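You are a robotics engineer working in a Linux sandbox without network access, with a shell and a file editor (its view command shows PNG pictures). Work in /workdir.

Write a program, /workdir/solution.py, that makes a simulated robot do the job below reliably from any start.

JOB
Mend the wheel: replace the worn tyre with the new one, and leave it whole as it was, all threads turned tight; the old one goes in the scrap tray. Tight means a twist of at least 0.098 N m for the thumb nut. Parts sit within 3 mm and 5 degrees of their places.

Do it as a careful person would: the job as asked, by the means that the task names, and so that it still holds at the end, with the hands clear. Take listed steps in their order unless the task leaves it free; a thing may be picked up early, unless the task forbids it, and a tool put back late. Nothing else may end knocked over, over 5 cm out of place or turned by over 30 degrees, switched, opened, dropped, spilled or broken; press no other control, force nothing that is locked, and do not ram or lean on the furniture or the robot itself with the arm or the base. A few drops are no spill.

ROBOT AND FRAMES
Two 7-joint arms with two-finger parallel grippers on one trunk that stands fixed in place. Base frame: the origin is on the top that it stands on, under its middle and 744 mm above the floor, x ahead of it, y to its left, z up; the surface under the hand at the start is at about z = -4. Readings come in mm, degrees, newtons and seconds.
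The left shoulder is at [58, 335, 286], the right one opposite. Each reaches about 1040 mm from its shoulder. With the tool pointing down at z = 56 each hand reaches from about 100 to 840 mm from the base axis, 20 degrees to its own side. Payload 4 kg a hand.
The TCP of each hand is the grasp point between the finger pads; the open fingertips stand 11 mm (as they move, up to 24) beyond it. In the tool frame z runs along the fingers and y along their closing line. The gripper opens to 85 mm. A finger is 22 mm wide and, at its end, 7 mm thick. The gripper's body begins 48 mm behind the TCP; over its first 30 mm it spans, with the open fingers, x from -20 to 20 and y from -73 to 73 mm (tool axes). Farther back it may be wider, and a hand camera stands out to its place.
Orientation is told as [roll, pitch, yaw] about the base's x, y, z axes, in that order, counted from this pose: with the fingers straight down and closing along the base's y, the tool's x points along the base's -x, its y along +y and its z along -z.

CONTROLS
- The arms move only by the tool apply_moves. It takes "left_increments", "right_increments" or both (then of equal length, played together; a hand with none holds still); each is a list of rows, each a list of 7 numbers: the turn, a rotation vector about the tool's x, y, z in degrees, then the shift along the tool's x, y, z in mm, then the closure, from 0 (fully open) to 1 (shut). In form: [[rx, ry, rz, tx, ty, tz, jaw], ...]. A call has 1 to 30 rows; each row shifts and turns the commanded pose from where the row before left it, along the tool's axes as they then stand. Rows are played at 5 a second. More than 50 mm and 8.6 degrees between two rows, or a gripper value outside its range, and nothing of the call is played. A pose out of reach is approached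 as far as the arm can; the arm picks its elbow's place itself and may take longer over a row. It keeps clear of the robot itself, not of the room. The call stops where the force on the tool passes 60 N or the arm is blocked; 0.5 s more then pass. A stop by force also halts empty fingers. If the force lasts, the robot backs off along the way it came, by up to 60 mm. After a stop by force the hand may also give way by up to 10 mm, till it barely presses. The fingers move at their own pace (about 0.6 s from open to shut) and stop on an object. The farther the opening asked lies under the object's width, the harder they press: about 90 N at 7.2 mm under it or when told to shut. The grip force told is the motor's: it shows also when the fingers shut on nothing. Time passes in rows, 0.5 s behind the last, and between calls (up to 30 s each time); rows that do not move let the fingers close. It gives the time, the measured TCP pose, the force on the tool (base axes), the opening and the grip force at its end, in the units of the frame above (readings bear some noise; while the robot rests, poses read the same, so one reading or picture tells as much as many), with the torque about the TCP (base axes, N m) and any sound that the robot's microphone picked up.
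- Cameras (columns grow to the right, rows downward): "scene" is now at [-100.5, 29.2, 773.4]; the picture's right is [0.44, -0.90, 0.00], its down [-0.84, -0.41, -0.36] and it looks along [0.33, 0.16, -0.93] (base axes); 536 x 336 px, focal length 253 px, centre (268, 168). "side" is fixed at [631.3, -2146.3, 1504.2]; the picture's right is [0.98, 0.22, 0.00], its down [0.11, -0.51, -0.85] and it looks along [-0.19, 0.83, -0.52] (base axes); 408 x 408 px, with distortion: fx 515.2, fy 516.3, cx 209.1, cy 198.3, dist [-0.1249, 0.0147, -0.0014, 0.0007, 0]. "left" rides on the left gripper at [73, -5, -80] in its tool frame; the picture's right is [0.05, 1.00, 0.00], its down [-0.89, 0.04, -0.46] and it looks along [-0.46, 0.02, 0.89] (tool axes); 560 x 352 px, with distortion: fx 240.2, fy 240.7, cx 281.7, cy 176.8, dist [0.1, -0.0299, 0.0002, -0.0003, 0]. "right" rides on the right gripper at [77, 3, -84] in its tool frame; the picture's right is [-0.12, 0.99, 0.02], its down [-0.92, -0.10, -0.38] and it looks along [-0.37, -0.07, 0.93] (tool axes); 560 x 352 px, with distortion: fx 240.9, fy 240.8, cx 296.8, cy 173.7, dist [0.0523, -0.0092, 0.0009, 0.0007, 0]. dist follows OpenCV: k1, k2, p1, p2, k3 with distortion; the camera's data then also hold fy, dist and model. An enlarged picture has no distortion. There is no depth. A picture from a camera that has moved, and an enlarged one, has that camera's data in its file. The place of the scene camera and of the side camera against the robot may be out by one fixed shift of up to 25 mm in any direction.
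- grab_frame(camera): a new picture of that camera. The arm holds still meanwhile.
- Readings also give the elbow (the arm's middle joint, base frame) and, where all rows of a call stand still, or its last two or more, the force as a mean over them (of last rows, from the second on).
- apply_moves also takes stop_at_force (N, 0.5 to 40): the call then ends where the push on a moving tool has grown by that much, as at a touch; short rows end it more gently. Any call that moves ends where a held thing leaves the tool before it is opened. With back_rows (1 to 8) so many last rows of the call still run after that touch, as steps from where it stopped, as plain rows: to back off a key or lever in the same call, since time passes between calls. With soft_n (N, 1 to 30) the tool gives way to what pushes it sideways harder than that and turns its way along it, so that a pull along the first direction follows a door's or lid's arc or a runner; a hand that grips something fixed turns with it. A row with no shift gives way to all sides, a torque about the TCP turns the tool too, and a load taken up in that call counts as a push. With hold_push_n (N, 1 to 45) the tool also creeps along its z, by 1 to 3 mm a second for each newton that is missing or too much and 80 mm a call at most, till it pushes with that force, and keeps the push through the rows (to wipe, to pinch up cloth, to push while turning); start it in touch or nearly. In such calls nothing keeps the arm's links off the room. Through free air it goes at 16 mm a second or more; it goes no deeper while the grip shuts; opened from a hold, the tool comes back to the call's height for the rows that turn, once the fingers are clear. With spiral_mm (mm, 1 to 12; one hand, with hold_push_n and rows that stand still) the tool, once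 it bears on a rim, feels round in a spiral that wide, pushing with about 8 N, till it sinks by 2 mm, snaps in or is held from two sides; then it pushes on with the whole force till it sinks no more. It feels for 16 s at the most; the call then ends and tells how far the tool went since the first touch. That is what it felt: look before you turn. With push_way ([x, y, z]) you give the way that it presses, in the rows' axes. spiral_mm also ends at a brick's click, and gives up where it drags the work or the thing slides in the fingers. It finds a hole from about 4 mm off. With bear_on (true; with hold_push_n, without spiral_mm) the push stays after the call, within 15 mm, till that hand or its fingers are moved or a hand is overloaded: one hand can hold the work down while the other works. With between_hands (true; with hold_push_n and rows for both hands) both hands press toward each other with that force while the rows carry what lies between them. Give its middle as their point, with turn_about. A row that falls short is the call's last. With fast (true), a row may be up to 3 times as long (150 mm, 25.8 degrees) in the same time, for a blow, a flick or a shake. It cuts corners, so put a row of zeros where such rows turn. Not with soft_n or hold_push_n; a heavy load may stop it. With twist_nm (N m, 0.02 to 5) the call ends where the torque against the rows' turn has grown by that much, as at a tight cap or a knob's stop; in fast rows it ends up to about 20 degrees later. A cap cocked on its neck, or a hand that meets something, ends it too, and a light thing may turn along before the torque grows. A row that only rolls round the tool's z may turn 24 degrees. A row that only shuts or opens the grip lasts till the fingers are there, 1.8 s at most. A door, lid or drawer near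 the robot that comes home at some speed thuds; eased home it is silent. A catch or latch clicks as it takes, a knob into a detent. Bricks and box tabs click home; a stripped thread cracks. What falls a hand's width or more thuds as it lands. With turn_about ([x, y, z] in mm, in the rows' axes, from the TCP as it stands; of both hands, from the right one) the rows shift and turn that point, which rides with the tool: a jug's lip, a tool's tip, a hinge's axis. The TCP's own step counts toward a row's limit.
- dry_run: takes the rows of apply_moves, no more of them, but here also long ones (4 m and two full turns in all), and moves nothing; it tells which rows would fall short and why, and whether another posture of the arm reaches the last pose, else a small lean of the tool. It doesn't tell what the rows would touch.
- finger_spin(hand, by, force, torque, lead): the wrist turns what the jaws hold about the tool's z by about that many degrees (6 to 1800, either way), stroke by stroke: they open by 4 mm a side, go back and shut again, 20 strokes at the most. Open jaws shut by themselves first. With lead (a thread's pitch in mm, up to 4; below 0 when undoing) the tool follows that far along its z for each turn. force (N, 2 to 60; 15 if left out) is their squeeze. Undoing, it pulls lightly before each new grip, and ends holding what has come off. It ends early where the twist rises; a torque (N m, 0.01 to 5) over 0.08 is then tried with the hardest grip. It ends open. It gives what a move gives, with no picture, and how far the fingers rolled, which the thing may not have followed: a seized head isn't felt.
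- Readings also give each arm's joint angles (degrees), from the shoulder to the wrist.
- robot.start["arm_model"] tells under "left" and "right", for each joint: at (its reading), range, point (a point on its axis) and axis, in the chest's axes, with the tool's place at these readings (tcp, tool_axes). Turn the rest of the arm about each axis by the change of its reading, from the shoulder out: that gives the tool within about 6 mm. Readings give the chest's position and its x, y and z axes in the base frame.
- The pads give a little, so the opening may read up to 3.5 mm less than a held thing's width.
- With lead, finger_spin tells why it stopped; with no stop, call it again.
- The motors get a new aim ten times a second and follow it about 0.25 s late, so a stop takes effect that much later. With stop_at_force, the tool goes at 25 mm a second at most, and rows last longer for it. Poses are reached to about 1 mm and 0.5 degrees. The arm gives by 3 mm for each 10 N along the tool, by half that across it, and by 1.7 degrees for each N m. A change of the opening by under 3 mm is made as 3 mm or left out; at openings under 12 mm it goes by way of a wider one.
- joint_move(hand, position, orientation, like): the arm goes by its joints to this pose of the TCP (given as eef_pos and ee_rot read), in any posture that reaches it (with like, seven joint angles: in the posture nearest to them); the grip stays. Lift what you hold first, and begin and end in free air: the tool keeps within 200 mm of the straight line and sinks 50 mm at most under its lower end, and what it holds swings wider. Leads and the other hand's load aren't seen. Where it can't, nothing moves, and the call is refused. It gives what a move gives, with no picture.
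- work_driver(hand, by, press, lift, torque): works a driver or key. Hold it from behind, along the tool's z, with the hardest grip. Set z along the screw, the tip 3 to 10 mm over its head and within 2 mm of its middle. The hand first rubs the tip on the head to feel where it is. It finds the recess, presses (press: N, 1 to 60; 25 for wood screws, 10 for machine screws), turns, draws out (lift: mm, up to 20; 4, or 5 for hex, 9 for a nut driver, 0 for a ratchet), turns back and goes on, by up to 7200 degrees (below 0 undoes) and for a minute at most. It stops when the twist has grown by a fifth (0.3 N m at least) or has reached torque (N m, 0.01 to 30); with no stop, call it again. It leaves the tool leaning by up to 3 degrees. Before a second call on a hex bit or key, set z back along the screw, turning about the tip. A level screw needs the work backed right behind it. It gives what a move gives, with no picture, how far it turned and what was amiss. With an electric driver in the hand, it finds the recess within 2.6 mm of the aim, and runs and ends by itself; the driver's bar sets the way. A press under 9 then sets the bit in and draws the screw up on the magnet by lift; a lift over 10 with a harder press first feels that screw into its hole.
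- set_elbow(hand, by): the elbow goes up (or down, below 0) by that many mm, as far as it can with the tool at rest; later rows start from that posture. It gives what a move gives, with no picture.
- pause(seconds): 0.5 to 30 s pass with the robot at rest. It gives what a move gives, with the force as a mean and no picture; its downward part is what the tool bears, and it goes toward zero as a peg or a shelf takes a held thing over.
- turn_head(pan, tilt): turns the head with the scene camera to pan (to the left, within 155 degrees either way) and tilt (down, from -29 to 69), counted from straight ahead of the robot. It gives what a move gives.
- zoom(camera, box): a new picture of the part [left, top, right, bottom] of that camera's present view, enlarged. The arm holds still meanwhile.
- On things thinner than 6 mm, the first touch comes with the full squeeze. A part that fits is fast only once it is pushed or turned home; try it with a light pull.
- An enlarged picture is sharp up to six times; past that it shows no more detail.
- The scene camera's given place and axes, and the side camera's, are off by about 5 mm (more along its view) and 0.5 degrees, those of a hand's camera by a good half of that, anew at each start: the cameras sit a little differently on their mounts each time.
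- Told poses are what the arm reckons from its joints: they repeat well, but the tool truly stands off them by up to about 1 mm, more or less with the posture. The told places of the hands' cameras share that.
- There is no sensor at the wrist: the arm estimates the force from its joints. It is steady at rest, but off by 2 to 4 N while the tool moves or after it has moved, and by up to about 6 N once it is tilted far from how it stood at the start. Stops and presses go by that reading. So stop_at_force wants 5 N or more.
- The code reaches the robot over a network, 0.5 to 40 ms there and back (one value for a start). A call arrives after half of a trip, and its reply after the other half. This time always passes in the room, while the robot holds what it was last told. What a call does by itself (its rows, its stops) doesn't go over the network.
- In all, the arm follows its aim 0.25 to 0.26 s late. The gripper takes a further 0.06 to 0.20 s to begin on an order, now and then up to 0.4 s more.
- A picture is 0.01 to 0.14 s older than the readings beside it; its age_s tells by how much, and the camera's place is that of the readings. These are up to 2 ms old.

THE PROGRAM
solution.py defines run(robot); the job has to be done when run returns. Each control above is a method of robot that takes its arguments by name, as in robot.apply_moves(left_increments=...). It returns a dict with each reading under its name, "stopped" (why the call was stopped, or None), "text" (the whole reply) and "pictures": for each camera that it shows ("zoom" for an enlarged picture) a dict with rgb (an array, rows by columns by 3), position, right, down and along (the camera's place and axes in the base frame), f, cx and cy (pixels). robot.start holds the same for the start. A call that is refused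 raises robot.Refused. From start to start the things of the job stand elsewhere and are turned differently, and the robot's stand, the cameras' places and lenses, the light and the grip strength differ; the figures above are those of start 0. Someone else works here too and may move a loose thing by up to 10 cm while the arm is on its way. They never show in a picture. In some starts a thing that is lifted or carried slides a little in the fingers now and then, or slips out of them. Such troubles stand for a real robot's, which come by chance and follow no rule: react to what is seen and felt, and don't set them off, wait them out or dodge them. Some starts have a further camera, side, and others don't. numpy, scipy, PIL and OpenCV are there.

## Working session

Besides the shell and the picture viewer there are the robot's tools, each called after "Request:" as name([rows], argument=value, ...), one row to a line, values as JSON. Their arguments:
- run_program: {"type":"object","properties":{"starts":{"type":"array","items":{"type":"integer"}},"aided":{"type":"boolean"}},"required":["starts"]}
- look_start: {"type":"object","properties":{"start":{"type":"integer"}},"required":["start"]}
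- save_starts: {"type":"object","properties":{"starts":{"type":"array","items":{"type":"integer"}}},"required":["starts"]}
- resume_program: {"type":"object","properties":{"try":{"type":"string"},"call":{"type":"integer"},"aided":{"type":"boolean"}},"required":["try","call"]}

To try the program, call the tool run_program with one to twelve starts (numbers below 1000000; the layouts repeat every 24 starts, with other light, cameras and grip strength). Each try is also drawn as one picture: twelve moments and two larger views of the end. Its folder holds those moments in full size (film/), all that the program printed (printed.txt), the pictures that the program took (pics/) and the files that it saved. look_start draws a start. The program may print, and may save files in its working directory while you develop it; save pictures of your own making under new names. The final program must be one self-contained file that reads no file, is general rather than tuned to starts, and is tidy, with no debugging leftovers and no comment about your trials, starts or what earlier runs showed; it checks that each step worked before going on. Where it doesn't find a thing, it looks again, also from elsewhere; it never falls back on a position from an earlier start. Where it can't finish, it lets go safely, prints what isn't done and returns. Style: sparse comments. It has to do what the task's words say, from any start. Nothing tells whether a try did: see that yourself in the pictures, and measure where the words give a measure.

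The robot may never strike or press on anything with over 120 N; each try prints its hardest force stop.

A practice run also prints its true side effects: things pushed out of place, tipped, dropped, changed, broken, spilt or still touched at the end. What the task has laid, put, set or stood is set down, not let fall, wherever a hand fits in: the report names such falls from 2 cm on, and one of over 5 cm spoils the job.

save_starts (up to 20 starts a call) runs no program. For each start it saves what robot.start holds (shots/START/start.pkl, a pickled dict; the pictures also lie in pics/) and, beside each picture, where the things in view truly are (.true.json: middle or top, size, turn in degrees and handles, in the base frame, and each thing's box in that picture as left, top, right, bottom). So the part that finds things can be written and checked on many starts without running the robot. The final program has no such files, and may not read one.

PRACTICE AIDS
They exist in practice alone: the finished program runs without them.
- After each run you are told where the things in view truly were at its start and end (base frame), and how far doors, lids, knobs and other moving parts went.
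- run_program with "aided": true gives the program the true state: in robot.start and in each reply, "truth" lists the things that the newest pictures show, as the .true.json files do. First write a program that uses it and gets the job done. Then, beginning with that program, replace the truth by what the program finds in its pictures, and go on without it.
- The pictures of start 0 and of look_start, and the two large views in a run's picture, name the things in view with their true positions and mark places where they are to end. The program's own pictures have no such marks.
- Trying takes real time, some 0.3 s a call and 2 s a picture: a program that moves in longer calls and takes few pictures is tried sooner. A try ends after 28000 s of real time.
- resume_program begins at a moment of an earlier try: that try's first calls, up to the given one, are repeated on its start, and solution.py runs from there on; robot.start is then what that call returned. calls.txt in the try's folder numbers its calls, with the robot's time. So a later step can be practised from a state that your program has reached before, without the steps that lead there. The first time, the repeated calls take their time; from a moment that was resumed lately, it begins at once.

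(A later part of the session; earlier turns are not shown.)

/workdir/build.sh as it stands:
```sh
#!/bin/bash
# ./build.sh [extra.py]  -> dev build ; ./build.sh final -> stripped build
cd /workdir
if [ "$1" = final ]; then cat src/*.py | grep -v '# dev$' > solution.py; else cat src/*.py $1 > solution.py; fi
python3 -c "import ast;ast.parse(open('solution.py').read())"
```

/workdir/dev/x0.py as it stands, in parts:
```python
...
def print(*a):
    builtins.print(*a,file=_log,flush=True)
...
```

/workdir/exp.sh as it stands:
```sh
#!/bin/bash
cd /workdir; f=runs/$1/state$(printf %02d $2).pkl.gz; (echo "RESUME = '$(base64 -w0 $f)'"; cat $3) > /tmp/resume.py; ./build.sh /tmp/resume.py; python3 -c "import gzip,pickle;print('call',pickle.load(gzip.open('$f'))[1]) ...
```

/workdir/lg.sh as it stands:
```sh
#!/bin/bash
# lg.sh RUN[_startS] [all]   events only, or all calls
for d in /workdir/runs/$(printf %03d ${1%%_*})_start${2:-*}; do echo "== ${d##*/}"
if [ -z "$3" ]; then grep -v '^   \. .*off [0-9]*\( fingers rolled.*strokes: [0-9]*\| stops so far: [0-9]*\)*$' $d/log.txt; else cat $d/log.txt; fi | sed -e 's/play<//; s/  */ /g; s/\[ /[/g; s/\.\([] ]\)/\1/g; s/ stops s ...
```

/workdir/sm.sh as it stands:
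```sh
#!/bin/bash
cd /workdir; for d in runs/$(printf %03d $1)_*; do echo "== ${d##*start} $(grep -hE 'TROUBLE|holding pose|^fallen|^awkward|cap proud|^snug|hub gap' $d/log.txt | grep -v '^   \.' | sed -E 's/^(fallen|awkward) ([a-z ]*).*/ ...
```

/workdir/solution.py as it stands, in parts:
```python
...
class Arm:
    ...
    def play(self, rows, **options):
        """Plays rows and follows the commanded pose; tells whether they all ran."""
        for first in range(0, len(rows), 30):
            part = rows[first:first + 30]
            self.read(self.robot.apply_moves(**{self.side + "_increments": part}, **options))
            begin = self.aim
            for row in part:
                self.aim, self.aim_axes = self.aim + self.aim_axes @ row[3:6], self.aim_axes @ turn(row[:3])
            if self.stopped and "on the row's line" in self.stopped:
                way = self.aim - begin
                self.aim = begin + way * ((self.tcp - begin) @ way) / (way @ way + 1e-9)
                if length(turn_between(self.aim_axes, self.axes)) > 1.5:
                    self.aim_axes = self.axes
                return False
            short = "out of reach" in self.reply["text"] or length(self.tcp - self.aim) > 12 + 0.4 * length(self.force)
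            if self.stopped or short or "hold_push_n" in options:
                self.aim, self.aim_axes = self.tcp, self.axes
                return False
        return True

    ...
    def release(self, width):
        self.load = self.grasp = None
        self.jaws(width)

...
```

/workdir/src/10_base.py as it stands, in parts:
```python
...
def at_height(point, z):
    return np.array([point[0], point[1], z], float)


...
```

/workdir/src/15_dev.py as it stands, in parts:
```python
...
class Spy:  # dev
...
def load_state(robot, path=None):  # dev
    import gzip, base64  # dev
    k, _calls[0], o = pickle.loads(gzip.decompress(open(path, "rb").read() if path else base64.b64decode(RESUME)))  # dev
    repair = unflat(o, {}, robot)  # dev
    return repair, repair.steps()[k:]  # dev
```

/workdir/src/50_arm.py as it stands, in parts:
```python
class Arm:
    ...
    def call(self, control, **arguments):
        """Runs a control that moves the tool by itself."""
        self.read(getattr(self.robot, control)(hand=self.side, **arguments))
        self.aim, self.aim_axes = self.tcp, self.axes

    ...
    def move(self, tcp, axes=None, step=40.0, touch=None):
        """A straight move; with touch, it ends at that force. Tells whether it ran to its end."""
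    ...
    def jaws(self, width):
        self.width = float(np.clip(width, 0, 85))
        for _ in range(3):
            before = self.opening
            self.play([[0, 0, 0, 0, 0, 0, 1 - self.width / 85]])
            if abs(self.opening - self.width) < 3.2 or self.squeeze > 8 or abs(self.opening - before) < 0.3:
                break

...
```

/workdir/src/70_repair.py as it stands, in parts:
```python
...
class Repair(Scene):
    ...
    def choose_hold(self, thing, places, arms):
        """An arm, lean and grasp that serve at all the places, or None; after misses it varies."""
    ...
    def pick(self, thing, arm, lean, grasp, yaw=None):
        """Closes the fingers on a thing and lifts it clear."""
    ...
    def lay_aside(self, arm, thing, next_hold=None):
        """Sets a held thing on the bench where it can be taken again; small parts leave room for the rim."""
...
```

```bash
cd /workdir && ./sm.sh 48 | cut -c1-420; Q='s/xxx//' W=250 ./lg.sh 48 3003 all | awk '/STEP pull off/{f=1} f' | grep -vE "^route|settle|raise_elbow" | head -48
```

```text
== 3001 gap 1.19;snug True 0.1 -175.0 55.9;cap proud 0.08 snap; 63.1 71.87 63.06  pop snap 
== 3002 gap 0.97;snug True 1.1 -22.0 34.5;cap proud 1.15 snap; 63.1 71.2 63.58  pop snap 
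== 3003 !axle cap does not come off;  
== 3004 !rim slipped out of the fingers;gap 1.21;snug True 4.1 141.0 73.7;cap proud -0.33 snap; 63.1 70.35 62.08  pop snap 
== 3005 !axle cap does not come off;gap 0.04;holding pose 7.74 [ 257.4 -279.5 65. ] 300.0 -21.0;gap 0.32;!tyre slipped out of the fingers;gap 0.04;holding pose 7.74 [ 257.4 -279.5 65. ] 300.0 -21.0;gap 0.04;!worn tyre does not come off;gap 0.02;holding pose -0.27 [ 241.9 -306.7 65. ] 320.0 -28.0;!worn tyre does not come off;gap 0.04;holding pose 10.44 [ 267.5 -281.7 63.8] 270.0 -7.0;gap 0.79;snug True 2.6 8.0 31.3;ca
== 3006 gap 0.03;holding pose -0.13 [ 132. -100.8 58.3] 0.0 -28.0;!worn tyre does not come off;gap 0.04;holding pose 6.82 [ 190.4 -107.4 58.3] 130.0 -21.0;gap 1.03;snug True 1.2 140.0 59.0;cap proud 0.06 snap; 63.1 70.67 63.87  pop snap 
== 3007 gap 1.31;snug True 2.6 63.0 36.5;cap proud 0.07 snap; 63.1 70.96 63.91  pop snap 
== 3008 gap 1.1;snug True 1.6 -17.0 30.1;cap proud -0.01 snap; 63.1 65.62 58.73  pop snap 
== 3009 gap 1.04;snug True 2.3 -66.0 39.5;!axle cap is no longer where it was;awkward;!axle cap is no longer where it was;fallen;awkward;!axle cap is no longer where it was;fallen;awkward;!axle cap is no longer where it was;fallen;awkward;!axle cap is no longer where it was;fallen;awkward;!axle cap is no longer where it was;fallen;awkward;!axle cap is no longer where it was;fallen;awkward;!axle cap is no longer where
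== 3010 gap 0.98;snug True 8.5 -126.0 29.5;cap proud -0.25 snap; 63.1 70.61 62.81  pop snap 
== 3011 gap 0.95;!new tyre is no longer where it was;snug True 0.4 27.0 40.0;cap proud -0.03 snap; 63.1 70.24 63.55  pop snap 
== 3012 gap 1.01;!worn tyre does not go down into the tray;snug True 3.1 -155.0 36.7;cap proud -0.3 snap; 63.1 68.84 61.59  pop snap 
STEP pull off the axle cap call 66 real 116
hold axle cap right 0.0 [0 0 26.7] True
  67 r 120.5 jaws<pick [226.4 115.8 39.3] 152 F [-0.9 0.3 -1.5] op 36.7 0.0 q [84 44 23 101 -24 41 -76] off 69
  68 r 121.8 move [226.6 115.8 150.8] 152 F [-1.6 0.7 -0.5] op 36.7 0.0 q [87 33 28 95 -18 56 -81] off 66
  69 r 123.1 move [118.6 191.4 150.3] 145 F [-1.5 0.2 -0.2] op 36.7 0.0 q [100 39 28 84 -20 62 -103] off 70
examine axle cap [-0.3 -0.3 0 ] 0.76 ERR[0.8 0.3 0.7] tilt 0.0/0
  71 r 123.9 move<pick [118.6 191.4 150.7] 145 F [-2 -0.1 0.1] op 36.7 0.0 q [100 39 28 84 -20 62 -102] off 70
  72 r 125.4 move<probe [119.4 191.1 128.8] 145 F [-1.3 -0.8 -0.3] op 36.7 0.0 q [99 41 28 86 -21 59 -102] off 71
  75 r 127.9 jaws<clasp [118.6 192.1 130 ] 145 F [-1.6 0.2 -0.4] op 18.9 17.3 q [100 40 28 86 -20 59 -102] off 71
  76 r 128.6 jaws<clasp [118.6 192.1 130 ] 145 F [-1.7 0.1 -0.5] op 18.9 43.5 q [100 40 28 86 -20 59 -102] off 71
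  77 r 129.3 jaws<clasp [118.6 192.1 130 ] 145 F [-1.7 0.2 -0.4] op 18.9 44.2 q [100 40 28 86 -20 59 -102] off 71
  78 r 132.4 move<draw_off [118.5 192.2 130.1] 145 F [-0.1 15 -38.3] op 18.9 43.1 q [101 41 29 85 -21 60 -102] off 75
  79 r 133.1 move<let_go [118.6 192.1 130.1] 145 F [-2.2 0.6 -4 ] op 18.9 43.9 q [100 41 29 86 -21 59 -102] off 75
  80 r 134.0 jaws<release [118.6 192.1 131.5] 145 F [-2.4 -0.4 -0.8] op 29.6 0.0 q [100 41 29 86 -21 59 -102] off 75
  81 r 135.1 move<let_go [118.2 191.6 156.7] 145 F [-2.1 -0.1 -0.5] op 29.6 0.1 q [101 39 29 84 -20 63 -102] off 73
TROUBLE the axle cap does not come off
hold axle cap right 0.0 [0 0 26.7] True
  82 r 136.0 jaws<pick [118.1 191.8 156.9] 145 F [-2.2 -0.2 -0.7] op 37.6 0.0 q [101 39 29 84 -20 63 -102] off 73
  83 r 136.7 move [118.5 191.2 156.3] 145 F [-1.6 0.1 -0.5] op 37.6 0.0 q [101 39 29 84 -20 63 -102] off 73
  84 r 137.4 move [118.2 191.5 150.8] 145 F [-1.3 0.1 0.2] op 37.6 0.0 q [101 39 29 84 -20 62 -102] off 73
examine axle cap [0.3 0.2 0 ] 0.8 ERR[1.1 0.5 0.7] tilt 0.0/0
  86 r 138.2 move<pick [118.1 191.7 151.3] 145 F [-1.3 0 0.3] op 37.6 0.0 q [101 39 29 84 -20 62 -102] off 73
  87 r 139.7 move<probe [119.6 192.1 129.3] 145 F [-0.9 0.7 -0.5] op 37.6 0.0 q [100 41 28 86 -21 59 -102] off 74
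  90 r 142.2 jaws<clasp [119.1 191.7 128.9] 145 F [-1.3 0.2 -0.4] op 18.9 16.8 q [100 40 28 86 -21 58 -101] off 73
  91 r 142.9 jaws<clasp [119 191.9 128.9] 145 F [-1.5 0.5 -0.5] op 18.9 43.6 q [100 41 28 86 -21 59 -101] off 74
  92 r 143.7 jaws<clasp [118.9 191.9 128.9] 145 F [-1.8 0.5 -0.5] op 18.9 44.0 q [100 41 28 86 -21 59 -101] off 73
  93 r 146.6 move<draw_off [118.9 192.1 128.9] 145 F [-0.4 15.3 -37.5] op 18.9 43.5 q [100 41 28 85 -21 59 -102] off 74
  94 r 147.3 move<let_go [119 191.9 128.9] 145 F [-2.4 3.1 -0.3] op 18.9 43.7 q [100 40 28 86 -21 58 -102] off 72
  95 r 148.2 jaws<release [118.8 190.7 129.5] 145 F [-1.2 0 -0.2] op 29.6 0.1 q [100 40 28 86 -21 59 -102] off 73
  96 r 149.3 move<let_go [119.2 191.7 155.7] 145 F [-1.9 0 0.4] op 29.6 0.1 q [100 39 29 84 -20 62 -102] off 71
TROUBLE the axle cap does not come off
hold axle cap right -22.0 [2.5 0 30.3] True
  97 r 150.2 jaws<pick [119.1 191.5 154.9] 145 F [-1.9 0.2 0.8] op 37.6 0.1 q [100 39 29 84 -20 62 -102] off 71
  98 r 151.3 move [119.1 191.4 155.4] 145 F [-0.5 -1.2 -0.4] op 37.6 0.0 q [83 34 18 95 -40 54 -79] off 41
  99 r 152.0 move [126.1 186.1 155.5] 145 F [0.3 0.2 -1.2] op 37.6 0.0 q [82 34 18 96 -40 54 -78] off 41
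  100 r 152.7 move [125.9 186.1 152.9] 145 F [0 0.1 -1.6] op 37.6 0.1 q [82 34 18 96 -40 54 -78] off 41
examine axle cap [-0.6 0.7 0 ] 0.91 ERR[0.4 1.3 0.7] tilt 0.0/0
  102 r 153.5 move<pick [125.9 186.2 153.1] 145 F [0.1 0 -1.6] op 37.6 0.0 q [82 34 18 96 -40 54 -78] off 41
  103 r 155.0 move<probe [126.2 186.8 132 ] 145 F [-0.9 -0.3 -0.9] op 37.6 0.3 q [81 36 16 97 -42 51 -76] off 40
  105 r 157.3 jaws<clasp [125.6 187.7 131.6] 145 F [-1.2 -0.4 -0.7] op 18.9 17.2 q [81 36 16 97 -41 51 -75] off 39
  106 r 158.2 jaws<clasp [125.6 187.6 131.6] 145 F [-1 -0.4 -1.1] op 18.9 43.8 q [81 36 16 97 -41 51 -76] off 40
  107 r 158.9 jaws<clasp [125.7 187.6 131.7] 145 F [-1 -0.6 -0.6] op 18.9 43.6 q [81 36 16 97 -41 51 -76] off 40
  108 r 161.8 move<draw_off [125.5 187.7 131.8] 145 F [-0.1 15.6 -38.9] op 18.9 43.7 q [82 36 17 96 -40 51 -77] off 41
  109 r 162.5 move<let_go [125.7 187.5 131.7] 145 F [-2.5 1.4 -0.9] op 18.9 44.3 q [81 36 16 97 -41 51 -76] off 39
  110 r 163.6 jaws<release [126.3 186.5 130.7] 145 F [-2.2 -1.1 -0.7] op 29.6 0.0 q [80 36 16 97 -41 51 -76] off 39
  111 r 164.7 move<let_go [126.1 186.5 157.1] 145 F [-1.1 -0.7 -0.8] op 29.6 0.1 q [81 34 17 95 -39 54 -78] off 39
TROUBLE the axle cap does not come off
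hold axle cap right -22.0 [2.5 0 30.3] True
```

```bash
cd /workdir && W=200 ./lg.sh 48 3009 all | awk '/STEP refit the axle cap/{f=1} f' | grep -vE "^route|raise_elbow" | head -60
```

```text
STEP refit the axle cap call 445 real 1040
  446 l 1000.8 move [141.6 -83.4 137.5] -177 F [0.5 -1.1 -0.6] op 43.5 0.1
  447 l 1001.5 move [140.3 -83.9 113.8] -177 F [0.6 -0.4 0.7] op 43.5 0.1
spot axle cap [140.2 -83.8 -6.3] 0.96 ERR[-0.8 -0.8 -0.3] tilt 0.0/0
hold axle cap left 0.0 [0 0 26.7] True
  449 l 1002.7 jaws<pick [140 -83.7 113.5] -177 F [1 -0.1 0.7] op 36.7 0.1
  450 l 1005.1 move [140.2 -84.2 114.2] -110 F [-0.1 0.9 -0.5] op 36.7 0.1
  451 l 1006.2 move [140.8 -83.3 41.2] -110 F [0.5 -1 0.5] op 36.7 0.1
examine axle cap [-3.3 -0 0 ] 0.02 ERR[49.9 13.1 -0.3] tilt 0.0/0
TROUBLE the axle cap is no longer where it was
  453 l 1007.4 move [140.8 -83.6 114.1] -111 F [0.9 -0.5 -0.5] op 36.7 0.0
spot axle cap [86.9 -97.6 -6.3] 0.97 ERR[-0.1 -0.6 -0.3] tilt 0.0/0
awkward axle cap 6.08 left 0.0 [0 0 26.7] [0 0 -1] 90.0
hold axle cap left 0.0 [0 0 26.7] False
  455 l 1008.6 jaws<pick [140.5 -83.5 113.6] -111 F [0.8 -0.6 -0.1] op 36.7 0.1
  456 l 1011.2 move [113.5 -90.2 113.6] 170 F [0.7 -0.1 -0.3] op 36.7 0.0
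  457 l 1013.7 move [87.4 -97.6 113.5] 90 F [0.2 -0.9 0.6] op 36.7 0.1
  458 l 1014.6 move [87.5 -97.5 41.4] 90 F [0.5 0.2 1 ] op 36.7 0.0
examine axle cap [-1.3 5.6 0 ] 0.1 ERR[-1.3 5.1 -0.3] tilt 0.0/0
TROUBLE the axle cap is no longer where it was
  460 l 1015.7 move [86.9 -96.9 114.6] 90 F [0.2 -0.3 -0.6] op 36.7 0.0
spot axle cap none
fallen axle cap [87.2 -96.4 -0.4] 0.71 [87.1 -97.8 2.5] 0.47 ERR[0.2 5.7 3.9] tilt 69.6/0
fallen axle cap [87.4 -97.1 2.2] 0.7 [88 -97.7 2.4] 0.56 ERR[1.1 5.8 4 ] tilt 68.1/0
fallen axle cap [83.1 -96.8 1.4] 0.59 [87.1 -97.6 2.4] 0.49 ERR[0 5.9 4 ] tilt 68.1/0
fallen axle cap [38.3 -173 62.1] 0.58 [38 -172.8 61 ] 0.5 ERR[-55.5 -74.4 62.3] tilt 70.8/0
spot axle cap none
  473 l 1031.4 move [204.5 3.9 114.1] 162 F [-1.2 -0.8 -0.1] op 36.7 0.0
  474 l 1032.6 move [231.6 116.8 114.1] 162 F [-0.4 -1.4 -0.8] op 36.7 0.0
  475 l 1035.3 move [455.6 396.6 162.6] 180 F [-0.1 -1.1 -0.8] op 36.7 0.1
  476 l 1037.0 move [433.3 395.8 340.1] -170 F [-0.1 -0.5 -0.8] op 36.7 0.1
  477 r 1040.9 move [427.2 -486.5 337.8] 36 F [-1.6 -1.8 -3.2] op 35.2 0.0
  478 r 1043.3 move [455.4 -264.2 338.3] 36 F [-0.1 -1.9 -1.1] op 35.2 0.0
  479 r 1046.7 move [286.7 15.7 232.9] 144 F [0.3 1 -1.1] op 35.2 0.0
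  480 r 1049.8 move [162.2 2.1 232.7] -150 F [-0.8 -1.4 -1.6] op 34.9 0.1
spot axle cap [88 -95.8 -6.3] 0.87 ERR[1 1.2 -0.3] tilt 0.0/0
  482 r 1053.6 move [120.3 -68 113 ] 144 F [-1.6 0.1 -1.1] op 35.2 0.1
  483 r 1054.6 move [88.3 -95.8 113 ] 135 F [-0.3 -2.3 -1.2] op 35.2 0.0
spot axle cap [87.1 -97.4 -6.3] 0.89 ERR[0.1 -0.4 -0.3] tilt 0.0/0
awkward axle cap 7.6 left 0.0 [0 0 26.7] [0 0 -1] 90.0
hold axle cap left 0.0 [0 0 26.7] False
  485 l 1055.8 jaws<pick [433.4 395.8 339.8] -170 F [-0.1 -0.6 -0.8] op 36.7 0.1
  486 r 1058.5 move [231.7 -124.1 112.9] 126 F [-1.2 -0.8 -1.5] op 34.9 0.1
  487 r 1060.4 move [315.4 -320.3 112.9] 126 F [-0.7 -1.7 -1.4] op 35.2 0.1
  488 r 1062.6 move [343.8 -628.8 161.2] 162 F [-0.6 -2.6 -0.5] op 35.2 0.1
  489 r 1064.3 move [344.2 -626.5 339.5] 162 F [0.2 -3 -1.5] op 34.9 0.0
  490 r 1066.0 move [270.4 -693.6 339.3] 120 F [0.3 -1.9 -0.6] op 35.2 0.0
  491 l 1069.9 move [86.3 -98 338.2] 90 F [0.7 0.4 -0.4] op 36.7 0.1
  492 l 1072.0 move [86.8 -97.6 41.7] 90 F [0.3 1 -0.3] op 36.7 0.1
examine axle cap [0.3 4.3 0 ] 0.1 ERR[0.4 3.9 -0.3] tilt 0.0/0
TROUBLE the axle cap is no longer where it was
  495 l 1074.4 move [87.4 -97.3 114.2] 90 F [0.7 0.8 -2.1] op 36.7 0.1
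spot axle cap none
fallen axle cap [125.9 -152.5 60.9] 0.67 [124.7 -152.1 62.9] 0.51 ERR[42.8 -50.8 64 ] tilt 72.7/0
fallen axle cap [128.5 -157.6 63.6] 0.62 [128.6 -157.2 62.8] 0.52 ERR[47.2 -56.7 63.9] tilt 72.3/0
fallen axle cap [87.1 -97.3 2.3] 0.62 [87.7 -97.5 2.4] 0.36 ERR[0.8 6 4 ] tilt 68.0/0
fallen axle cap [84.6 -135.6 65 ] 0.6 [84.1 -135 62.9] 0.54 ERR[-3.4 -31.3 64 ] tilt 73.1/0
spot axle cap none
  508 l 1090.5 move [204.6 3.2 112.9] 162 F [-0.5 -1.2 -0.7] op 36.7 0.1
  509 l 1091.7 move [232.7 115.7 113.4] 162 F [-0.3 -1.5 -0.5] op 36.7 0.0
```

```bash
cd /workdir && cat > dev/x.py <<'E'
def run(robot):
    robot = Spy(robot)
    R, steps = load_state(robot)
    arm = R.fitter
    R.draw_off = lambda arm, thing: None
    R.pick(R.cap, *R.choose_hold(R.cap, [R.cap.pose.at], [arm]))
    for by in (0, 100, -40, -30, -30, -30, -30):
        if by:
            arm.call("set_elbow", by=by)
        z = arm.tcp[2]
        arm.move(at_height(arm.aim, z + 22), step=2)
        print(by, arm.joints, arm.reply[arm.side + "_elbow"], arm.force, round(arm.tcp[2] - z, 1), arm.stopped, arm.sound)
        if arm.tcp[2] > z + 5:
            break
        arm.move(at_height(arm.aim, z))
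    R.cap.mounted = False
    arm.call("set_elbow", by=150)
    R.lay_aside(arm, R.cap)
    R.pick(R.nut, *R.choose_hold(R.nut, [R.nut.pose.at], [arm]))
    arm.jaws(0)
    for by in (100, -40, -30, -30, -30, -30):
        arm.call("set_elbow", by=by)
        z = arm.tcp[2]
        arm.move(at_height(arm.aim, z + 17), step=2)
        print(by, arm.joints, arm.reply[arm.side + "_elbow"], arm.force, round(arm.tcp[2] - z, 1), arm.stopped)
        arm.move(at_height(arm.aim, z))
E
./exp.sh 048_start3003 1 dev/x.py; grep -h "move<draw_off" runs/04[2348]*/log.txt | awk -F'F \\[' '{split($2,a," "); f=a[3]; gsub(/]/,"",f); if (f<-20) print}' | cut -c1-200 | sed 's/  */ /g' | awk '!s[$7 $8]++' | head
```

```text
call 66
 . 67 r 114.3 play<move<draw_off [ 52.6 151.2 147.5] -180 F [-1.5 0.1 -0.7] op 19.6 28.2 q [108 34 27 94 -18 57 -74] off 67 heard: pop
 . 55 r 95.3 play<move<draw_off [118. 191.4 152.8] 153 F [-1.4 -1.1 -1.8] op 18.4 42.8 q [100 39 29 84 -20 62 -95] off 72 heard: pop
 . 55 l 92.2 play<move<draw_off [ 105. -126.3 147.2] -175 F [ 0.1 -0.2 -2.2] op 18.5 73.4 q [ 97 30 19 98 -12 53 -78] off 42 heard: pop
 . 56 l 104.0 play<move<draw_off [163.9 -88.9 143.1] -112 F [ 0.1 -1.8 -1.4] op 18.4 58.3 q [ 89 28 19 104 -11 50 -133] off 40 heard: pop
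 . 56 r 97.4 play<move<draw_off [136.2 173.3 145.6] 170 F [ 0. 0.4 -1.6] op 18.1 71.6 q [ 98 38 28 88 -20 59 -75] off 71 heard: pop
 . 57 l 101.4 play<move<draw_off [ 87.1 -184.9 146.6] 143 F [ 0.8 0.1 -1.3] op 18.3 30.9 q [101 37 23 87 -16 59 -36] off 56 heard: pop
 . 58 r 102.9 play<move<draw_off [ 82.5 146.8 148.6] 160 F [ 0.8 -0.8 -1.4] op 18.8 61.7 q [105 34 27 95 -18 56 -91] off 65 heard: pop
 . 60 l 99.5 play<move<draw_off [ 176.7 -159.3 150.8] -115 F [ 2.2 0.2 -1.7] op 18.8 76.6 q [ 93 36 27 89 -18 59 -127] off 65 heard: pop
 . 56 l 91.6 play<move<draw_off [ 160.4 -167.1 154.3] -170 F [-1. 0.2 -0.5] op 19.2 88.1 q [ 85 35 11 87 -7 59 -82] off 22 heard: pop
 . 59 l 102.2 play<move<draw_off [170. -45.5 150.9] -150 F [-0.1 -1.3 -1.2] op 18.9 53.1 q [ 99 25 35 111 -19 50 -84] off 73 heard: pop
```

Request:
resume_program(try="048_start3003", call=66, aided=true)

```text
start 3003: the program ran to its end; ended at 198 s after 61 calls; force stops 0; side effects: wheel nut is still touched; picture: runs/049_start3003/film.png
truly, at the start (base frame, mm): new tyre middle [161.0, -18.0, 11.0], turned -60.0 degrees; outer rim middle [118.0, 191.0, 60.0], turned 94.0 degrees; reflector ring middle [118.0, 191.0, 65.0], turned 94.0 degrees; thumb nut middle [118.0, 191.0, 97.0], turned -176.0 degrees; axle cap middle [118.0, 191.0, 109.0], turned 94.0 degrees; worn tyre middle [118.0, 191.0, 44.0], turned 94.0 degrees; scrap tray top [111.0, 574.0, 3.0], turned 89.0 degrees
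truly, at the end (base frame, mm): new tyre middle [161.0, -18.0, 11.0], turned -60.0 degrees; outer rim middle [118.0, 191.0, 60.0], turned 94.0 degrees; reflector ring middle [118.0, 191.0, 65.0], turned 94.0 degrees; flanged bush middle [118.0, 191.0, 75.0], turned 94.0 degrees; axle spacer middle [118.0, 191.0, 86.0], turned 94.0 degrees; thumb nut middle [118.0, 191.0, 97.0], turned -176.0 degrees; worn tyre middle [118.0, 191.0, 44.0], turned 94.0 degrees; scrap tray top [111.0, 574.0, 3.0], turned 89.0 degrees; wheel leaflet middle [-226.0, 183.0, 142.0], turned 98.0 degrees; scrap tray middle [111.0, 574.0, 11.0], turned 89.0 degrees
0 [ 100.5   40.9   29.    85.4  -21.4   59.5 -101.5] [16.0, -55.2, 602.1] [  0.7  14.  -38.2] 0.0 None 
100 [  96.8   40.    22.6   85.3  -16.8   58.3 -105.1] [34.1, -59.0, 607.1] [  0.6  14.7 -38.1] 0.0 None 
-40 [  57.5   46.8  -48.5   82.1   36.1   67.5 -145.9] [228.8, -77.8, 576.9] [-1.1 -0.7  0.6] 21.4 None pop
100 [ 8.350e+01  3.990e+01  1.000e-01  8.540e+01 -2.000e-01  5.490e+01
 -1.184e+02] [96.1, -62.2, 607.9] [ -2.6   8.3 -32.2] 0.0 None
-40 [  59.9   47.9  -43.1   84.2   34.9   62.2 -145.3] [221.0, -65.9, 571.0] [ -3.8   5.8 -31.4] 0.0 None
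-30 [  54.5   53.3  -56.3   84.1   45.9   67.8 -152.8] [261.0, -63.1, 540.9] [ -4.4   5.8 -31.6] 0.1 None
-30 [  51.6   58.2  -65.8   84.    53.8   73.2 -157.8] [286.9, -58.0, 513.0] [ -5.7   4.3 -29.9] 0.1 None
-30 [  49.6   63.7  -75.1   83.9   61.4   79.6 -162.1] [310.0, -51.0, 478.1] [ -6.1   4.1 -31.5] 0.0 None
-30 [  49.    67.6  -81.1   83.8   66.3   84.4 -164.6] [322.1, -45.0, 452.0] [ -5.6   3.  -30.5] 0.1 None
```

```bash
cd /workdir && cat > dev/x.py <<'E'
def run(robot):
    robot = Spy(robot)
    R, steps = load_state(robot)
    arm = R.fitter
    R.draw_off = lambda arm, thing: None
    R.pick(R.nut, *R.choose_hold(R.nut, [R.nut.pose.at], [arm]))
    arm.jaws(0)
    arm.call("set_elbow", by=100)
    for by in (100, -20, -20, -30, -40):
        arm.call("set_elbow", by=by)
        z = arm.tcp[2]
        print(by, arm.joints, arm.reply[arm.side + "_elbow"])
        for up in (6, 12, 18, 24, 30, 40):
            arm.move(at_height(arm.aim, z + up), step=2)
            print("  ", up, arm.force, round(arm.tcp[2] - z, 1), round(arm.aim[2] - z), arm.stopped, end=";")
        print()
        arm.move(at_height(arm.aim, z))
        print("  back", arm.force)
    arm.release(60)
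E
./exp.sh 048_start3003 1 dev/x.py; sed -i 's/length(self.tcp - self.aim) > 12 + 0.4 \* length(self.force)/False/' solution.py
```

```text
call 66
```

Request:
resume_program(try="048_start3003", call=66, aided=true)

```text
start 3003: the program ran to its end; ended at 183 s after 53 calls; force stops 0; side effects: the hand isn't clear of wheel nut; picture: runs/050_start3003/film.png
truly, at the start (base frame, mm): new tyre middle [161.0, -18.0, 11.0], turned -60.0 degrees; outer rim middle [118.0, 191.0, 60.0], turned 94.0 degrees; reflector ring middle [118.0, 191.0, 65.0], turned 94.0 degrees; thumb nut middle [118.0, 191.0, 97.0], turned -176.0 degrees; axle cap middle [118.0, 191.0, 109.0], turned 94.0 degrees; worn tyre middle [118.0, 191.0, 44.0], turned 94.0 degrees; scrap tray top [111.0, 574.0, 3.0], turned 89.0 degrees
truly, at the end (base frame, mm): new tyre middle [161.0, -18.0, 11.0], turned -60.0 degrees; outer rim middle [118.0, 191.0, 60.0], turned 94.0 degrees; reflector ring middle [118.0, 191.0, 65.0], turned 94.0 degrees; flanged bush middle [118.0, 191.0, 75.0], turned 94.0 degrees; axle spacer middle [118.0, 191.0, 86.0], turned 94.0 degrees; thumb nut middle [118.0, 191.0, 97.0], turned -176.0 degrees; axle cap middle [118.0, 191.0, 109.0], turned 94.0 degrees; worn tyre middle [118.0, 191.0, 44.0], turned 94.0 degrees; scrap tray top [111.0, 574.0, 3.0], turned 89.0 degrees; wheel leaflet middle [-226.0, 183.0, 142.0], turned 98.0 degrees; scrap tray middle [111.0, 574.0, 11.0], turned 89.0 degrees
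100 [  88.8   39.8    9.    86.1   -7.1   54.5 -113.1] [71.0, -60.2, 608.0]
   6 [ -1.1   3.6 -12.3] 0.0 6 None;   12 [ -0.7   7.5 -23.1] 0.0 12 None;   18 [ -0.4  11.4 -33.7] 0.1 18 None;   24 [  0.2  15.1 -37.5] 0.1 24 None;   30 [  0.1  17.9 -38.7] 0.1 30 None;   40 [  0.2  23.3 -40. ] 0.2 40 None;
  back [-1.1  0.4 -0.5]
-20 [102.9  43.4  34.5  85.8 -27.3  60.1 -96.8] [1.0, -43.9, 589.0]
   6 [  0.6   5.1 -11.6] 0.0 6 None;   12 [  1.3   8.9 -22.8] 0.0 12 None;   18 [  1.8  12.6 -33.2] 0.0 18 None;   24 [  2.   16.5 -38.9] 0.1 24 None;   30 [  1.2  18.7 -39.6] 0.1 30 None;   40 [ -0.5  26.3 -43.7] 0.1 40 None;
  back [-0.4  1.7 -0.8]
-20 [  60.5   47.7  -41.4   83.7   32.9   62.  -143.8] [218.0, -65.2, 572.1]
   6 [ -0.9   3.7 -11.1] 0.0 6 None;   12 [ -1.    7.2 -21.9] 0.1 12 None;   18 [ -0.9  11.2 -33.3] 0.1 18 None;   24 [ -0.2  14.7 -39.3] 0.1 24 None;   30 [  1.   17.8 -40.8] 0.1 30 None;   40 [  2.8  22.7 -42.3] 0.1 40 None;
  back [-2.9 -0.7 -3.1]
-30 [  55.2   52.9  -54.1   83.    43.1   67.6 -150.7] [256.1, -62.1, 543.9]
   6 [ -3.8   0.3 -14.4] 0.0 6 None;   12 [ -4.    3.8 -25.4] 0.0 12 None;   18 [ -4.3   7.4 -35.8] 0.0 18 None;   24 [ -2.9  10.7 -38. ] 0.0 24 None;   30 [ -1.7  14.3 -39.6] 0.0 30 None;   40 [-2.1 -1.4 -0.8] -0.3 0 stopped in row 5 (right hand): the arm was blocked; the commanded pose is now the measured one;
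  back [ 0.3  1.1 -0.8]
-40 [  51.1   60.1  -67.5   81.8   53.6   75.8 -157.2] [295.1, -54.1, 501.0]
   6 [  0.5   4.9 -11.5] 0.0 6 None;   12 [  0.    8.2 -22.3] 0.1 12 None;   18 [ -0.4  11.  -31.8] 0.1 18 None;   24 [ -0.7  14.4 -41.6] 0.1 24 None;   30 [  0.8  18.  -44.4] 0.1 30 None;   40 [  3.8  24.  -47.2] 0.3 40 None;
  back [ 0.9  2.4 -0.7]
```

```bash
cd /workdir && W=170 ./lg.sh 48 3005 all | awk '/STEP put the worn/{f=1} /STEP fit the new/{f=0} f' | grep -vE "^route|raise_elbow| move \[|settle" | head -90
```

```text
STEP put the worn tyre in the scrap tray call 245 real 590
hold worn tyre right 0.0 [0 -58.7 35.6] True
  246 r 550.3 jaws<pick [381.7 -600.4 340.3] 140 F [1.3 0.8 0.2] op 38.0 0.1
examine worn tyre [-1.1 -1.3 0 ] 0.76 ERR[-0.3 -1.1 -0.5] tilt 0.0/0
  252 r 563.1 move<pick [322.5 -340.5 138.2] -123 F [1.1 0.1 -0.2] op 38.3 0.0
  253 r 566.6 move<probe [322.4 -340.7 63.4] -123 F [0.9 0 1.7] op 38.3 0.1
  255 r 568.4 jaws<clasp [322.5 -340.8 63.5] -123 F [0.7 0 1.6] op 24.8 15.6
  256 r 569.1 jaws<clasp [322.5 -340.8 63.5] -123 F [0.7 0 1.8] op 24.5 30.8
  257 r 569.9 jaws<clasp [322.5 -340.8 63.5] -123 F [0.8 0 1.7] op 24.5 31.3
  258 r 571.3 move<probe [322.6 -340.8 81.1] -122 F [0.9 0.6 -1.7] op 24.5 30.8
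hub gap 3300 0.04
  260 r 573.0 move<probe [322.4 -340.9 63.8] -123 F [1.1 -0.1 -0.9] op 24.5 30.9
holding pose 7.74 [257.4 -279.5 65 ] 300.0 -21.0
  261 l 575.8 jaws<part_from_hub [350.8 85.6 340.8] 95 F [0.1 -1.7 -0.5] op 0.0 24.4
  265 l 587.6 move<part_from_hub [256.1 -277.2 71.6] -60 F [2 -1.9 -1.3] op 0.0 24.7
  266 l 590.3 move<probe [255.9 -277.1 65 ] -60 F [0.7 1 1.6] op 0.0 22.5 @11: TOUCH
  267 l 592.2 move<probe [255.9 -277.1 64.9] -60 F [0.8 -0.1 0.9] op 0.0 22.5 @7: TOUCH
  268 r 594.5 move<probe [322 -340.5 81.8] -123 F [0.8 3.1 -3.7] op 24.5 30.6
  269 l 595.7 move<part_from_hub [256.1 -277 71.5] -60 F [0.9 -0.6 -0.4] op 0.0 25.0 @2: the held thing left the tool; the commanded pose is now the measured one
  270 l 597.8 move<part_from_hub [239.6 -247.7 158.2] -60 F [1.6 -2.1 -0.9] op 0.0 25.0
hub gap 3291 0.32
  274 r 606.7 move<probe [323.5 -341 75.6] -123 F [3 0.1 2 ] op 11.2 0.1 @5: TOUCH
TROUBLE the tyre slipped out of the fingers
  275 r 607.8 jaws<free_hands [322.9 -340.2 75.5] -123 F [1.1 0.4 1 ] op 38.0 0.0
  276 r 608.7 move<free_hands [323 -340.8 146.1] -123 F [1.1 0 0 ] op 38.0 0.1
spot scrap tray [473.9 -563.1 -3.2] 0.86 ERR[-4.1 -8.1 -0.4] tilt 0.0/0
examine worn tyre [-0.4 0.4 0 ] 0.81 ERR[1.3 0.6 -0.5] tilt 0.1/0
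hold worn tyre right 0.0 [0 -58.7 35.6] True
  286 r 622.4 jaws<pick [382 -600 341.9] 140 F [1.3 1.1 -0.2] op 38.0 0.1
examine worn tyre [-1.5 -0.9 0 ] 0.75 ERR[0.2 -0.7 -0.5] tilt 0.0/0
  291 r 631.6 move<pick [322.1 -340.3 139.5] -122 F [1 0.1 0.1] op 38.0 0.1
  292 r 635.3 move<probe [321.8 -340 63.6] -122 F [1.1 0 2.1] op 38.0 0.0
  294 r 637.2 jaws<clasp [321.9 -340 63.9] -122 F [1.2 0.2 2.1] op 24.8 15.4
  295 r 637.9 jaws<clasp [321.9 -340 63.9] -122 F [1.3 -0.1 2.3] op 24.5 31.3
  296 r 638.6 jaws<clasp [321.9 -340 63.9] -122 F [1.4 0.1 2.1] op 24.5 31.3
  297 r 640.0 move<probe [321.4 -340.1 81.4] -122 F [0.9 0.9 -0.9] op 24.5 30.7
hub gap 3281 0.04
  299 r 641.8 move<probe [321.9 -340.4 64 ] -122 F [0.1 0.3 0 ] op 24.5 31.0
holding pose 7.74 [257.4 -279.5 65 ] 300.0 -21.0
  300 l 643.3 jaws<part_from_hub [351.5 85.8 341.7] 140 F [-0.5 -0.2 -0.9] op 0.0 24.9
  304 l 656.1 move<part_from_hub [255.4 -276.2 70.9] -60 F [1.7 -1.6 -0.6] op 0.0 24.7
  305 l 658.7 move<probe [255.4 -276.2 65.3] -60 F [1.9 -1 0.5] op 0.0 24.3 @10: TOUCH
  306 l 660.6 move<probe [255.3 -276.2 65.3] -60 F [1.9 -0.2 0.2] op 0.0 24.3 @7: TOUCH
  307 r 662.9 move<probe [320.9 -339.2 75.4] -123 F [1.4 3.4 -24.4] op 24.8 30.8
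  308 l 663.8 move<part_from_hub [256.1 -276.7 71.9] -60 F [2.6 -0.4 -0.8] op 0.0 24.6
  309 l 666.0 move<part_from_hub [240.1 -248.2 158.1] -60 F [1.5 -0.8 -0.7] op 0.0 24.5
hub gap 3249 0.04
  313 r 675.4 move<probe [322 -339.8 66.8] -122 F [-1.3 2 5.3] op 24.8 31.5
  314 r 676.1 move<let_go [321.8 -339.6 67.2] -122 F [0 1.2 1.9] op 24.8 31.4
  315 r 677.0 jaws<release [321.7 -339.6 67 ] -122 F [0.9 0.6 0.8] op 34.7 0.1
  316 r 677.9 move<shed [321.8 -339.6 82.7] -122 F [1.1 -0.1 0.2] op 34.7 0.1
examine worn tyre [0.4 -0.1 0 ] 0.8 ERR[-0.5 -0.8 -0.5] tilt 0.4/0
  318 r 679.9 move<let_go [320.9 -339.2 159.5] -122 F [0.7 -0.1 -0.8] op 34.7 0.1
TROUBLE the worn tyre does not come off
spot scrap tray [479.7 -557.1 -3.2] 0.92 ERR[1.7 -2.1 -0.4] tilt 0.0/0
hold worn tyre right -12.0 [2.9 -58.7 37.6] True
  322 r 684.2 jaws<pick [473.8 -562.7 147.1] -122 F [1.2 0.6 0.8] op 38.0 0.1
examine worn tyre [1.8 -0 0 ] 0.84 ERR[0.9 -0.8 -0.5] tilt 0.0/0
  327 r 689.1 move<pick [326.6 -282.3 140.7] -68 F [0.4 0.9 0.3] op 38.0 0.2
  328 r 692.6 move<probe [326.5 -281.9 66.3] -68 F [0.7 1 0.1] op 38.0 0.0
  333 r 696.4 jaws<clasp [326.1 -281.9 65.9] -68 F [0.4 0 0.8] op 24.8 17.7
  334 r 697.1 jaws<clasp [326.1 -281.9 65.9] -68 F [0.1 0.2 0.3] op 24.8 31.4
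  335 r 697.8 jaws<clasp [326.1 -281.9 65.9] -68 F [0.1 0.2 0.5] op 24.8 30.9
  336 r 699.1 move<probe [326.3 -281.9 83.9] -68 F [0.4 0.4 -1.6] op 24.8 31.1
hub gap 3292 0.02
  338 r 700.8 move<probe [326.4 -281.9 66.3] -68 F [0.1 -0.9 -0.4] op 24.8 30.8
holding pose -0.27 [241.9 -306.7 65 ] 320.0 -28.0
  339 r 702.6 move<let_go [326.3 -281.8 66.1] -68 F [0.1 -0.2 -0.5] op 24.8 30.6
  340 r 703.5 jaws<release [326.3 -281.8 66.1] -68 F [-0.1 0.1 1.1] op 34.7 0.0
  341 r 704.4 move<shed [326.4 -281.9 82.7] -68 F [-0.3 1 -0.3] op 34.7 0.2
examine worn tyre [0.1 0.1 0 ] 0.88 ERR[1 -0.7 -0.5] tilt 0.2/0
  343 r 706.6 move<let_go [326.3 -281.1 161.6] -68 F [1.4 1.5 -0.2] op 34.7 0.1
TROUBLE the worn tyre does not come off
spot scrap tray [479.3 -555.7 -3.2] 0.96 ERR[1.3 -0.7 -0.4] tilt 0.0/0
hold worn tyre right -22.0 [5.9 -58.7 38.5] True
  348 r 713.8 jaws<pick [480.2 -556.6 146.4] -67 F [1.4 1.2 0.1] op 38.0 0.0
examine worn tyre [-0.6 2.2 0 ] 0.87 ERR[0.4 1.5 -0.5] tilt 0.0/0
  355 r 722.9 move<pick [240.2 -355.8 141.2] 137 F [1.6 -0.1 1 ] op 38.0 0.1
  356 r 726.4 move<probe [240.7 -355.8 66.2] 137 F [1.4 -0.4 1.6] op 38.0 0.1
  358 r 728.3 jaws<clasp [240.7 -356.3 66.6] 138 F [0.1 0.1 0.9] op 25.2 18.8
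  359 r 729.6 jaws<clasp [240.4 -356.2 66.5] 137 F [0 -0.3 1.4] op 25.2 31.7
  360 r 730.3 jaws<clasp [240.4 -356.2 66.5] 137 F [-0.2 -0.1 1.4] op 25.2 31.1
  361 r 731.6 move<probe [240.3 -356.4 83.5] 137 F [2.1 0.6 -1.4] op 25.2 30.8
hub gap 3121 0.04
  363 r 733.3 move<probe [240 -356.5 66.4] 137 F [0.8 -1.3 1.3] op 25.2 30.9
holding pose 10.44 [267.5 -281.7 63.8] 270.0 -7.0
  364 l 735.1 jaws<part_from_hub [352.2 85.1 342.2] 140 F [-0.1 -0.8 -1.1] op 0.0 24.6
  367 l 746.1 move<part_from_hub [267.1 -281.4 71.7] -90 F [1 -0.6 0.1] op 0.0 25.2
  368 l 749.3 move<probe [267.6 -281.2 64 ] -90 F [0.3 -1 0.1] op 0.0 24.7 @13: TOUCH
  369 l 751.3 move<probe [267.5 -281.3 64 ] -90 F [0.3 -0.7 -0.9] op 0.0 24.4 @8: TOUCH
```

```bash
cd /workdir && ./lg.sh 48 3008 | grep -E "nut height|adjust|bench touch"; W=170 ./lg.sh 48 3012 | awk '/STEP put the worn/{f=1} /STEP fit the new/{f=0} f' | grep -vE "^route|raise_elbow| move \[|settle" | head -30; grep -h "nut height" runs/04[48]*/log.txt | awk 'NR%1==0{print $3,$4,$NF}' | tr '\n' ';'
```

```text
adjust [-3 -1.5 -0 -0.1 -0 0.1 134.2 173.4 30.6] 951 0.21
adjust [-2.8 -1.5 5.1 -0.1 -0 0.1 134.1 173.4 24.7] 954 0.21 109.92
bench touch 2.27
adjust [-4 -1.4 7.8 -0.1 -0 0.1 134.4 173.3 26.3] 937 0.22 109.92 -5.18
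nut height 63.1 0.76 ERR[-0.6 0.3 0.5] tilt 0.0/0 -0.33
nut height 65.62 0.66 ERR[-0.6 0.3 -4.1] tilt 0.0/0 -0.33
nut height 58.73 0.74 ERR[-0.6 0.3 -3.6] tilt 0.0/0 -0.33
STEP put the worn tyre in the scrap tray call 230 real 566
hold worn tyre right -12.0 [3 62 38.1] True
examine worn tyre [0.3 -1.6 0 ] 0.9 ERR[1.2 -2.3 -0.2] tilt 0.0/0
hub gap 3321 1.01
spot scrap tray [175.7 -519.4 -3.3] 0.79 ERR[-2.3 -3.4 0.1] tilt 0.0/0
grasp worn tyre [2.2 -0.9 -0.5] 0.92 [2.3 -0.9 -0.5] 0.93 ERR[2.9 -2.4 0.4] tilt 0.2/0
grasp worn tyre [0.1 -0.1 -0 ] 0.91 [0 -0 -0] 0.91 ERR[3 -2 0.5] tilt 0.0/0
  255 r 580.4 move<probe [217.1 -477.9 45.8] 135 F [1.9 0.3 -1.4] op 24.3 37.5 @8: TOUCH
  257 r 582.4 move<probe [216.8 -478.3 45.9] 135 F [2.2 -0.3 -1.3] op 24.3 37.8 @4: TOUCH
set down worn tyre [-0.2 0.4 6.4] True
TROUBLE the worn tyre does not go down into the tray
grasp worn tyre [1.5 0.9 -0.5] 0.32 [3.9 -0.9 5.1] 0.93 ERR[3.7 -2.9 1.6] tilt 0.0/1
  268 r 598.7 move<probe [390.3 251.9 41.7] 135 F [3.6 -0.1 -0.7] op 24.0 36.4 @7: TOUCH
  269 r 600.2 move<probe [390.3 252 41.6] 135 F [3.5 -0.1 -0.8] op 24.0 36.5 @5: TOUCH
set down worn tyre [0 0.5 0.5] True
examine worn tyre [-1.3 0 0 ] 0.93 ERR[2.4 -2.5 0.4] tilt 0.3/0
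spot scrap tray [180.5 -510.5 -3.3] 0.87 ERR[1.5 5.5 0.1] tilt 0.0/0
spot worn tyre [345.7 208.6 -3.3] 0.84 ERR[0.7 -2.4 0.4] tilt 0.0/0
hold worn tyre right 0.0 [0 -62 36.1] True
examine worn tyre [0.5 -0.9 0 ] 0.86 ERR[1.2 -3.3 0.4] tilt 0.0/0
spot scrap tray [181.3 -514.1 -3.3] 0.73 ERR[2.3 1.9 0.1] tilt 0.0/0
grasp worn tyre [0.5 0.6 -0 ] 0.41 [3.4 1 -0 ] 0.87 ERR[3.4 0.7 1 ] tilt 0.6/0
grasp worn tyre [-0.1 0 0 ] 0.93 [-0.1 0 0 ] 0.93 ERR[3.2 0.5 0.6] tilt 0.3/0
  303 r 649.3 move<probe [201 -569.2 37.8] -158 F [1.8 -1.1 -3.2] op 26.1 60.0 @8: TOUCH
  304 r 650.7 move<probe [201.1 -568.9 37.6] -157 F [1.1 -1.9 -2.7] op 26.1 60.3 @4: TOUCH
set down worn tyre [0.8 0 -0.3] True
examine worn tyre [-0.1 -0 0 ] 0.91 ERR[2.7 0.6 0.4] tilt 0.3/0
examine worn tyre [-0.4 -0.5 0 ] 0.92 ERR[2.4 0.1 0.4] tilt 0.5/0
63.1 0.76 -0.42;71.36 0.71 -0.42;63.09 0.75 -0.42;63.1 0.72 -0.14;70.01 0.69 -0.14;62.89 0.66 -0.14;63.1 0.72 -0.13;69.88 0.77 -0.13;62.79 0.78 -0.13;63.1 0.81 -1.3;69.98 0.82 -1.3;61.48 0.78 -1.3;63.1 0.84 0.23;70.57 0.83 0.23;61.62 0.85 0.23;63.1 0.75 0.45;63.1 0.74 -0.68;71.87 0.78 -0.68;63.06 0.78 -0.68;63.1 0.73 -0.62;71.2 0.74 -0.62;63.58 0.73 -0.62;63.1 0.76 0.11;70.35 0.75 0.11;62.08 0.72 0.11;63.1 0.73 -0.0;70.22 0.71 -0.0;63.45 0.77 -0.0;63.1 0.72 -0.71;70.67 0.72 -0.71;63.87 0.7 -0.71;63.1 0.76 -0.22;70.96 0.78 -0.22;63.91 0.77 -0.22;63.1 0.76 -0.33;65.62 0.66 -0.33;58.73 0.74 -0.33;63.1 0.8 0.17;69.91 0.75 0.17;63.37 0.81 0.17;63.1 0.65 0.64;70.61 0.68 0.64;62.81 0.59 0.64;63.1 0.72 -0.3;70.24 0.71 -0.3;63.55 0.68 -0.3;63.1 0.79 0.22;68.84 0.84 0.22;61.59 0.76 0.22;
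```

```bash
cd /workdir && ls runs/048_start3005/pics | awk -F_ '{print $1"_"$2}' | grep png | tr '\n' ' ' | cut -c1-900; echo; grep -h -A9 "^holding pose" runs/0[34]*/log.txt | grep -E "probe<part_from_hub" | grep -v "op 0\.[0-9] " | sed 's/  */ /g' | cut -c1-130 | head -30; cat mont.py
```

```text
000_left.png 000_right.png 000_scene.png 002_scene.png 004_scene.png 006_scene.png 008_scene.png 009_zoom.png 019_zoom.png 023_right.png 025_left.png 029_zoom.png 033_zoom.png 037_zoom.png 056_scene.png 073_zoom.png 092_zoom.png 104_scene.png 106_scene.png 110_zoom.png 125_zoom.png 216_scene.png 218_scene.png 224_zoom.png 235_zoom.png 245_scene.png 247_scene.png 252_zoom.png 264_zoom.png 274_scene.png 278_zoom.png 291_zoom.png 300_zoom.png 315_zoom.png 323_right.png 327_zoom.png 333_zoom.png 341_zoom.png 356_zoom.png 361_zoom.png 365_right.png 370_zoom.png 381_zoom.png 387_zoom.png 392_right.png 399_zoom.png 407_zoom.png 420_zoom.png 426_right.png 427_zoom.png 431_zoom.png 440_zoom.png 443_zoom.png 447_right.png 455_zoom.png 467_zoom.png 478_zoom.png 480_zoom.png 483_left.png 487_zoom.png 498_zoom.png 507_zoom.png 510_left.png 514_zoom.png 526_zoom.png 537_zoom.png 542_left.png 546_zoom.

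import sys
from PIL import Image, ImageDraw
def mont(files,out,cols=3,scale=1.0,label=True):
    ims=[Image.open(f).convert('RGB') if isinstance(f,str) else f for f in files]
    ims=[i.resize((int(i.width*scale),int(i.height*scale)),Image.LANCZOS) for i in ims]
    w=max(i.width for i in ims);h=max(i.height for i in ims)
    rows=(len(ims)+cols-1)//cols
    im=Image.new('RGB',(w*min(cols,len(ims)),h*rows))
    for k,i in enumerate(ims):
        im.paste(i,(w*(k%cols),h*(k//cols)))
        if label and isinstance(files[k],str):
            ImageDraw.Draw(im).text((w*(k%cols)+3,h*(k//cols)+3),files[k].replace('runs/','').replace('/pics','').replace('.png',''),fill=(255,255,0))
    im.save(out)
if __name__=='__main__':
    mont(sys.argv[4:],sys.argv[1],int(sys.argv[2]),float(sys.argv[3]))
```

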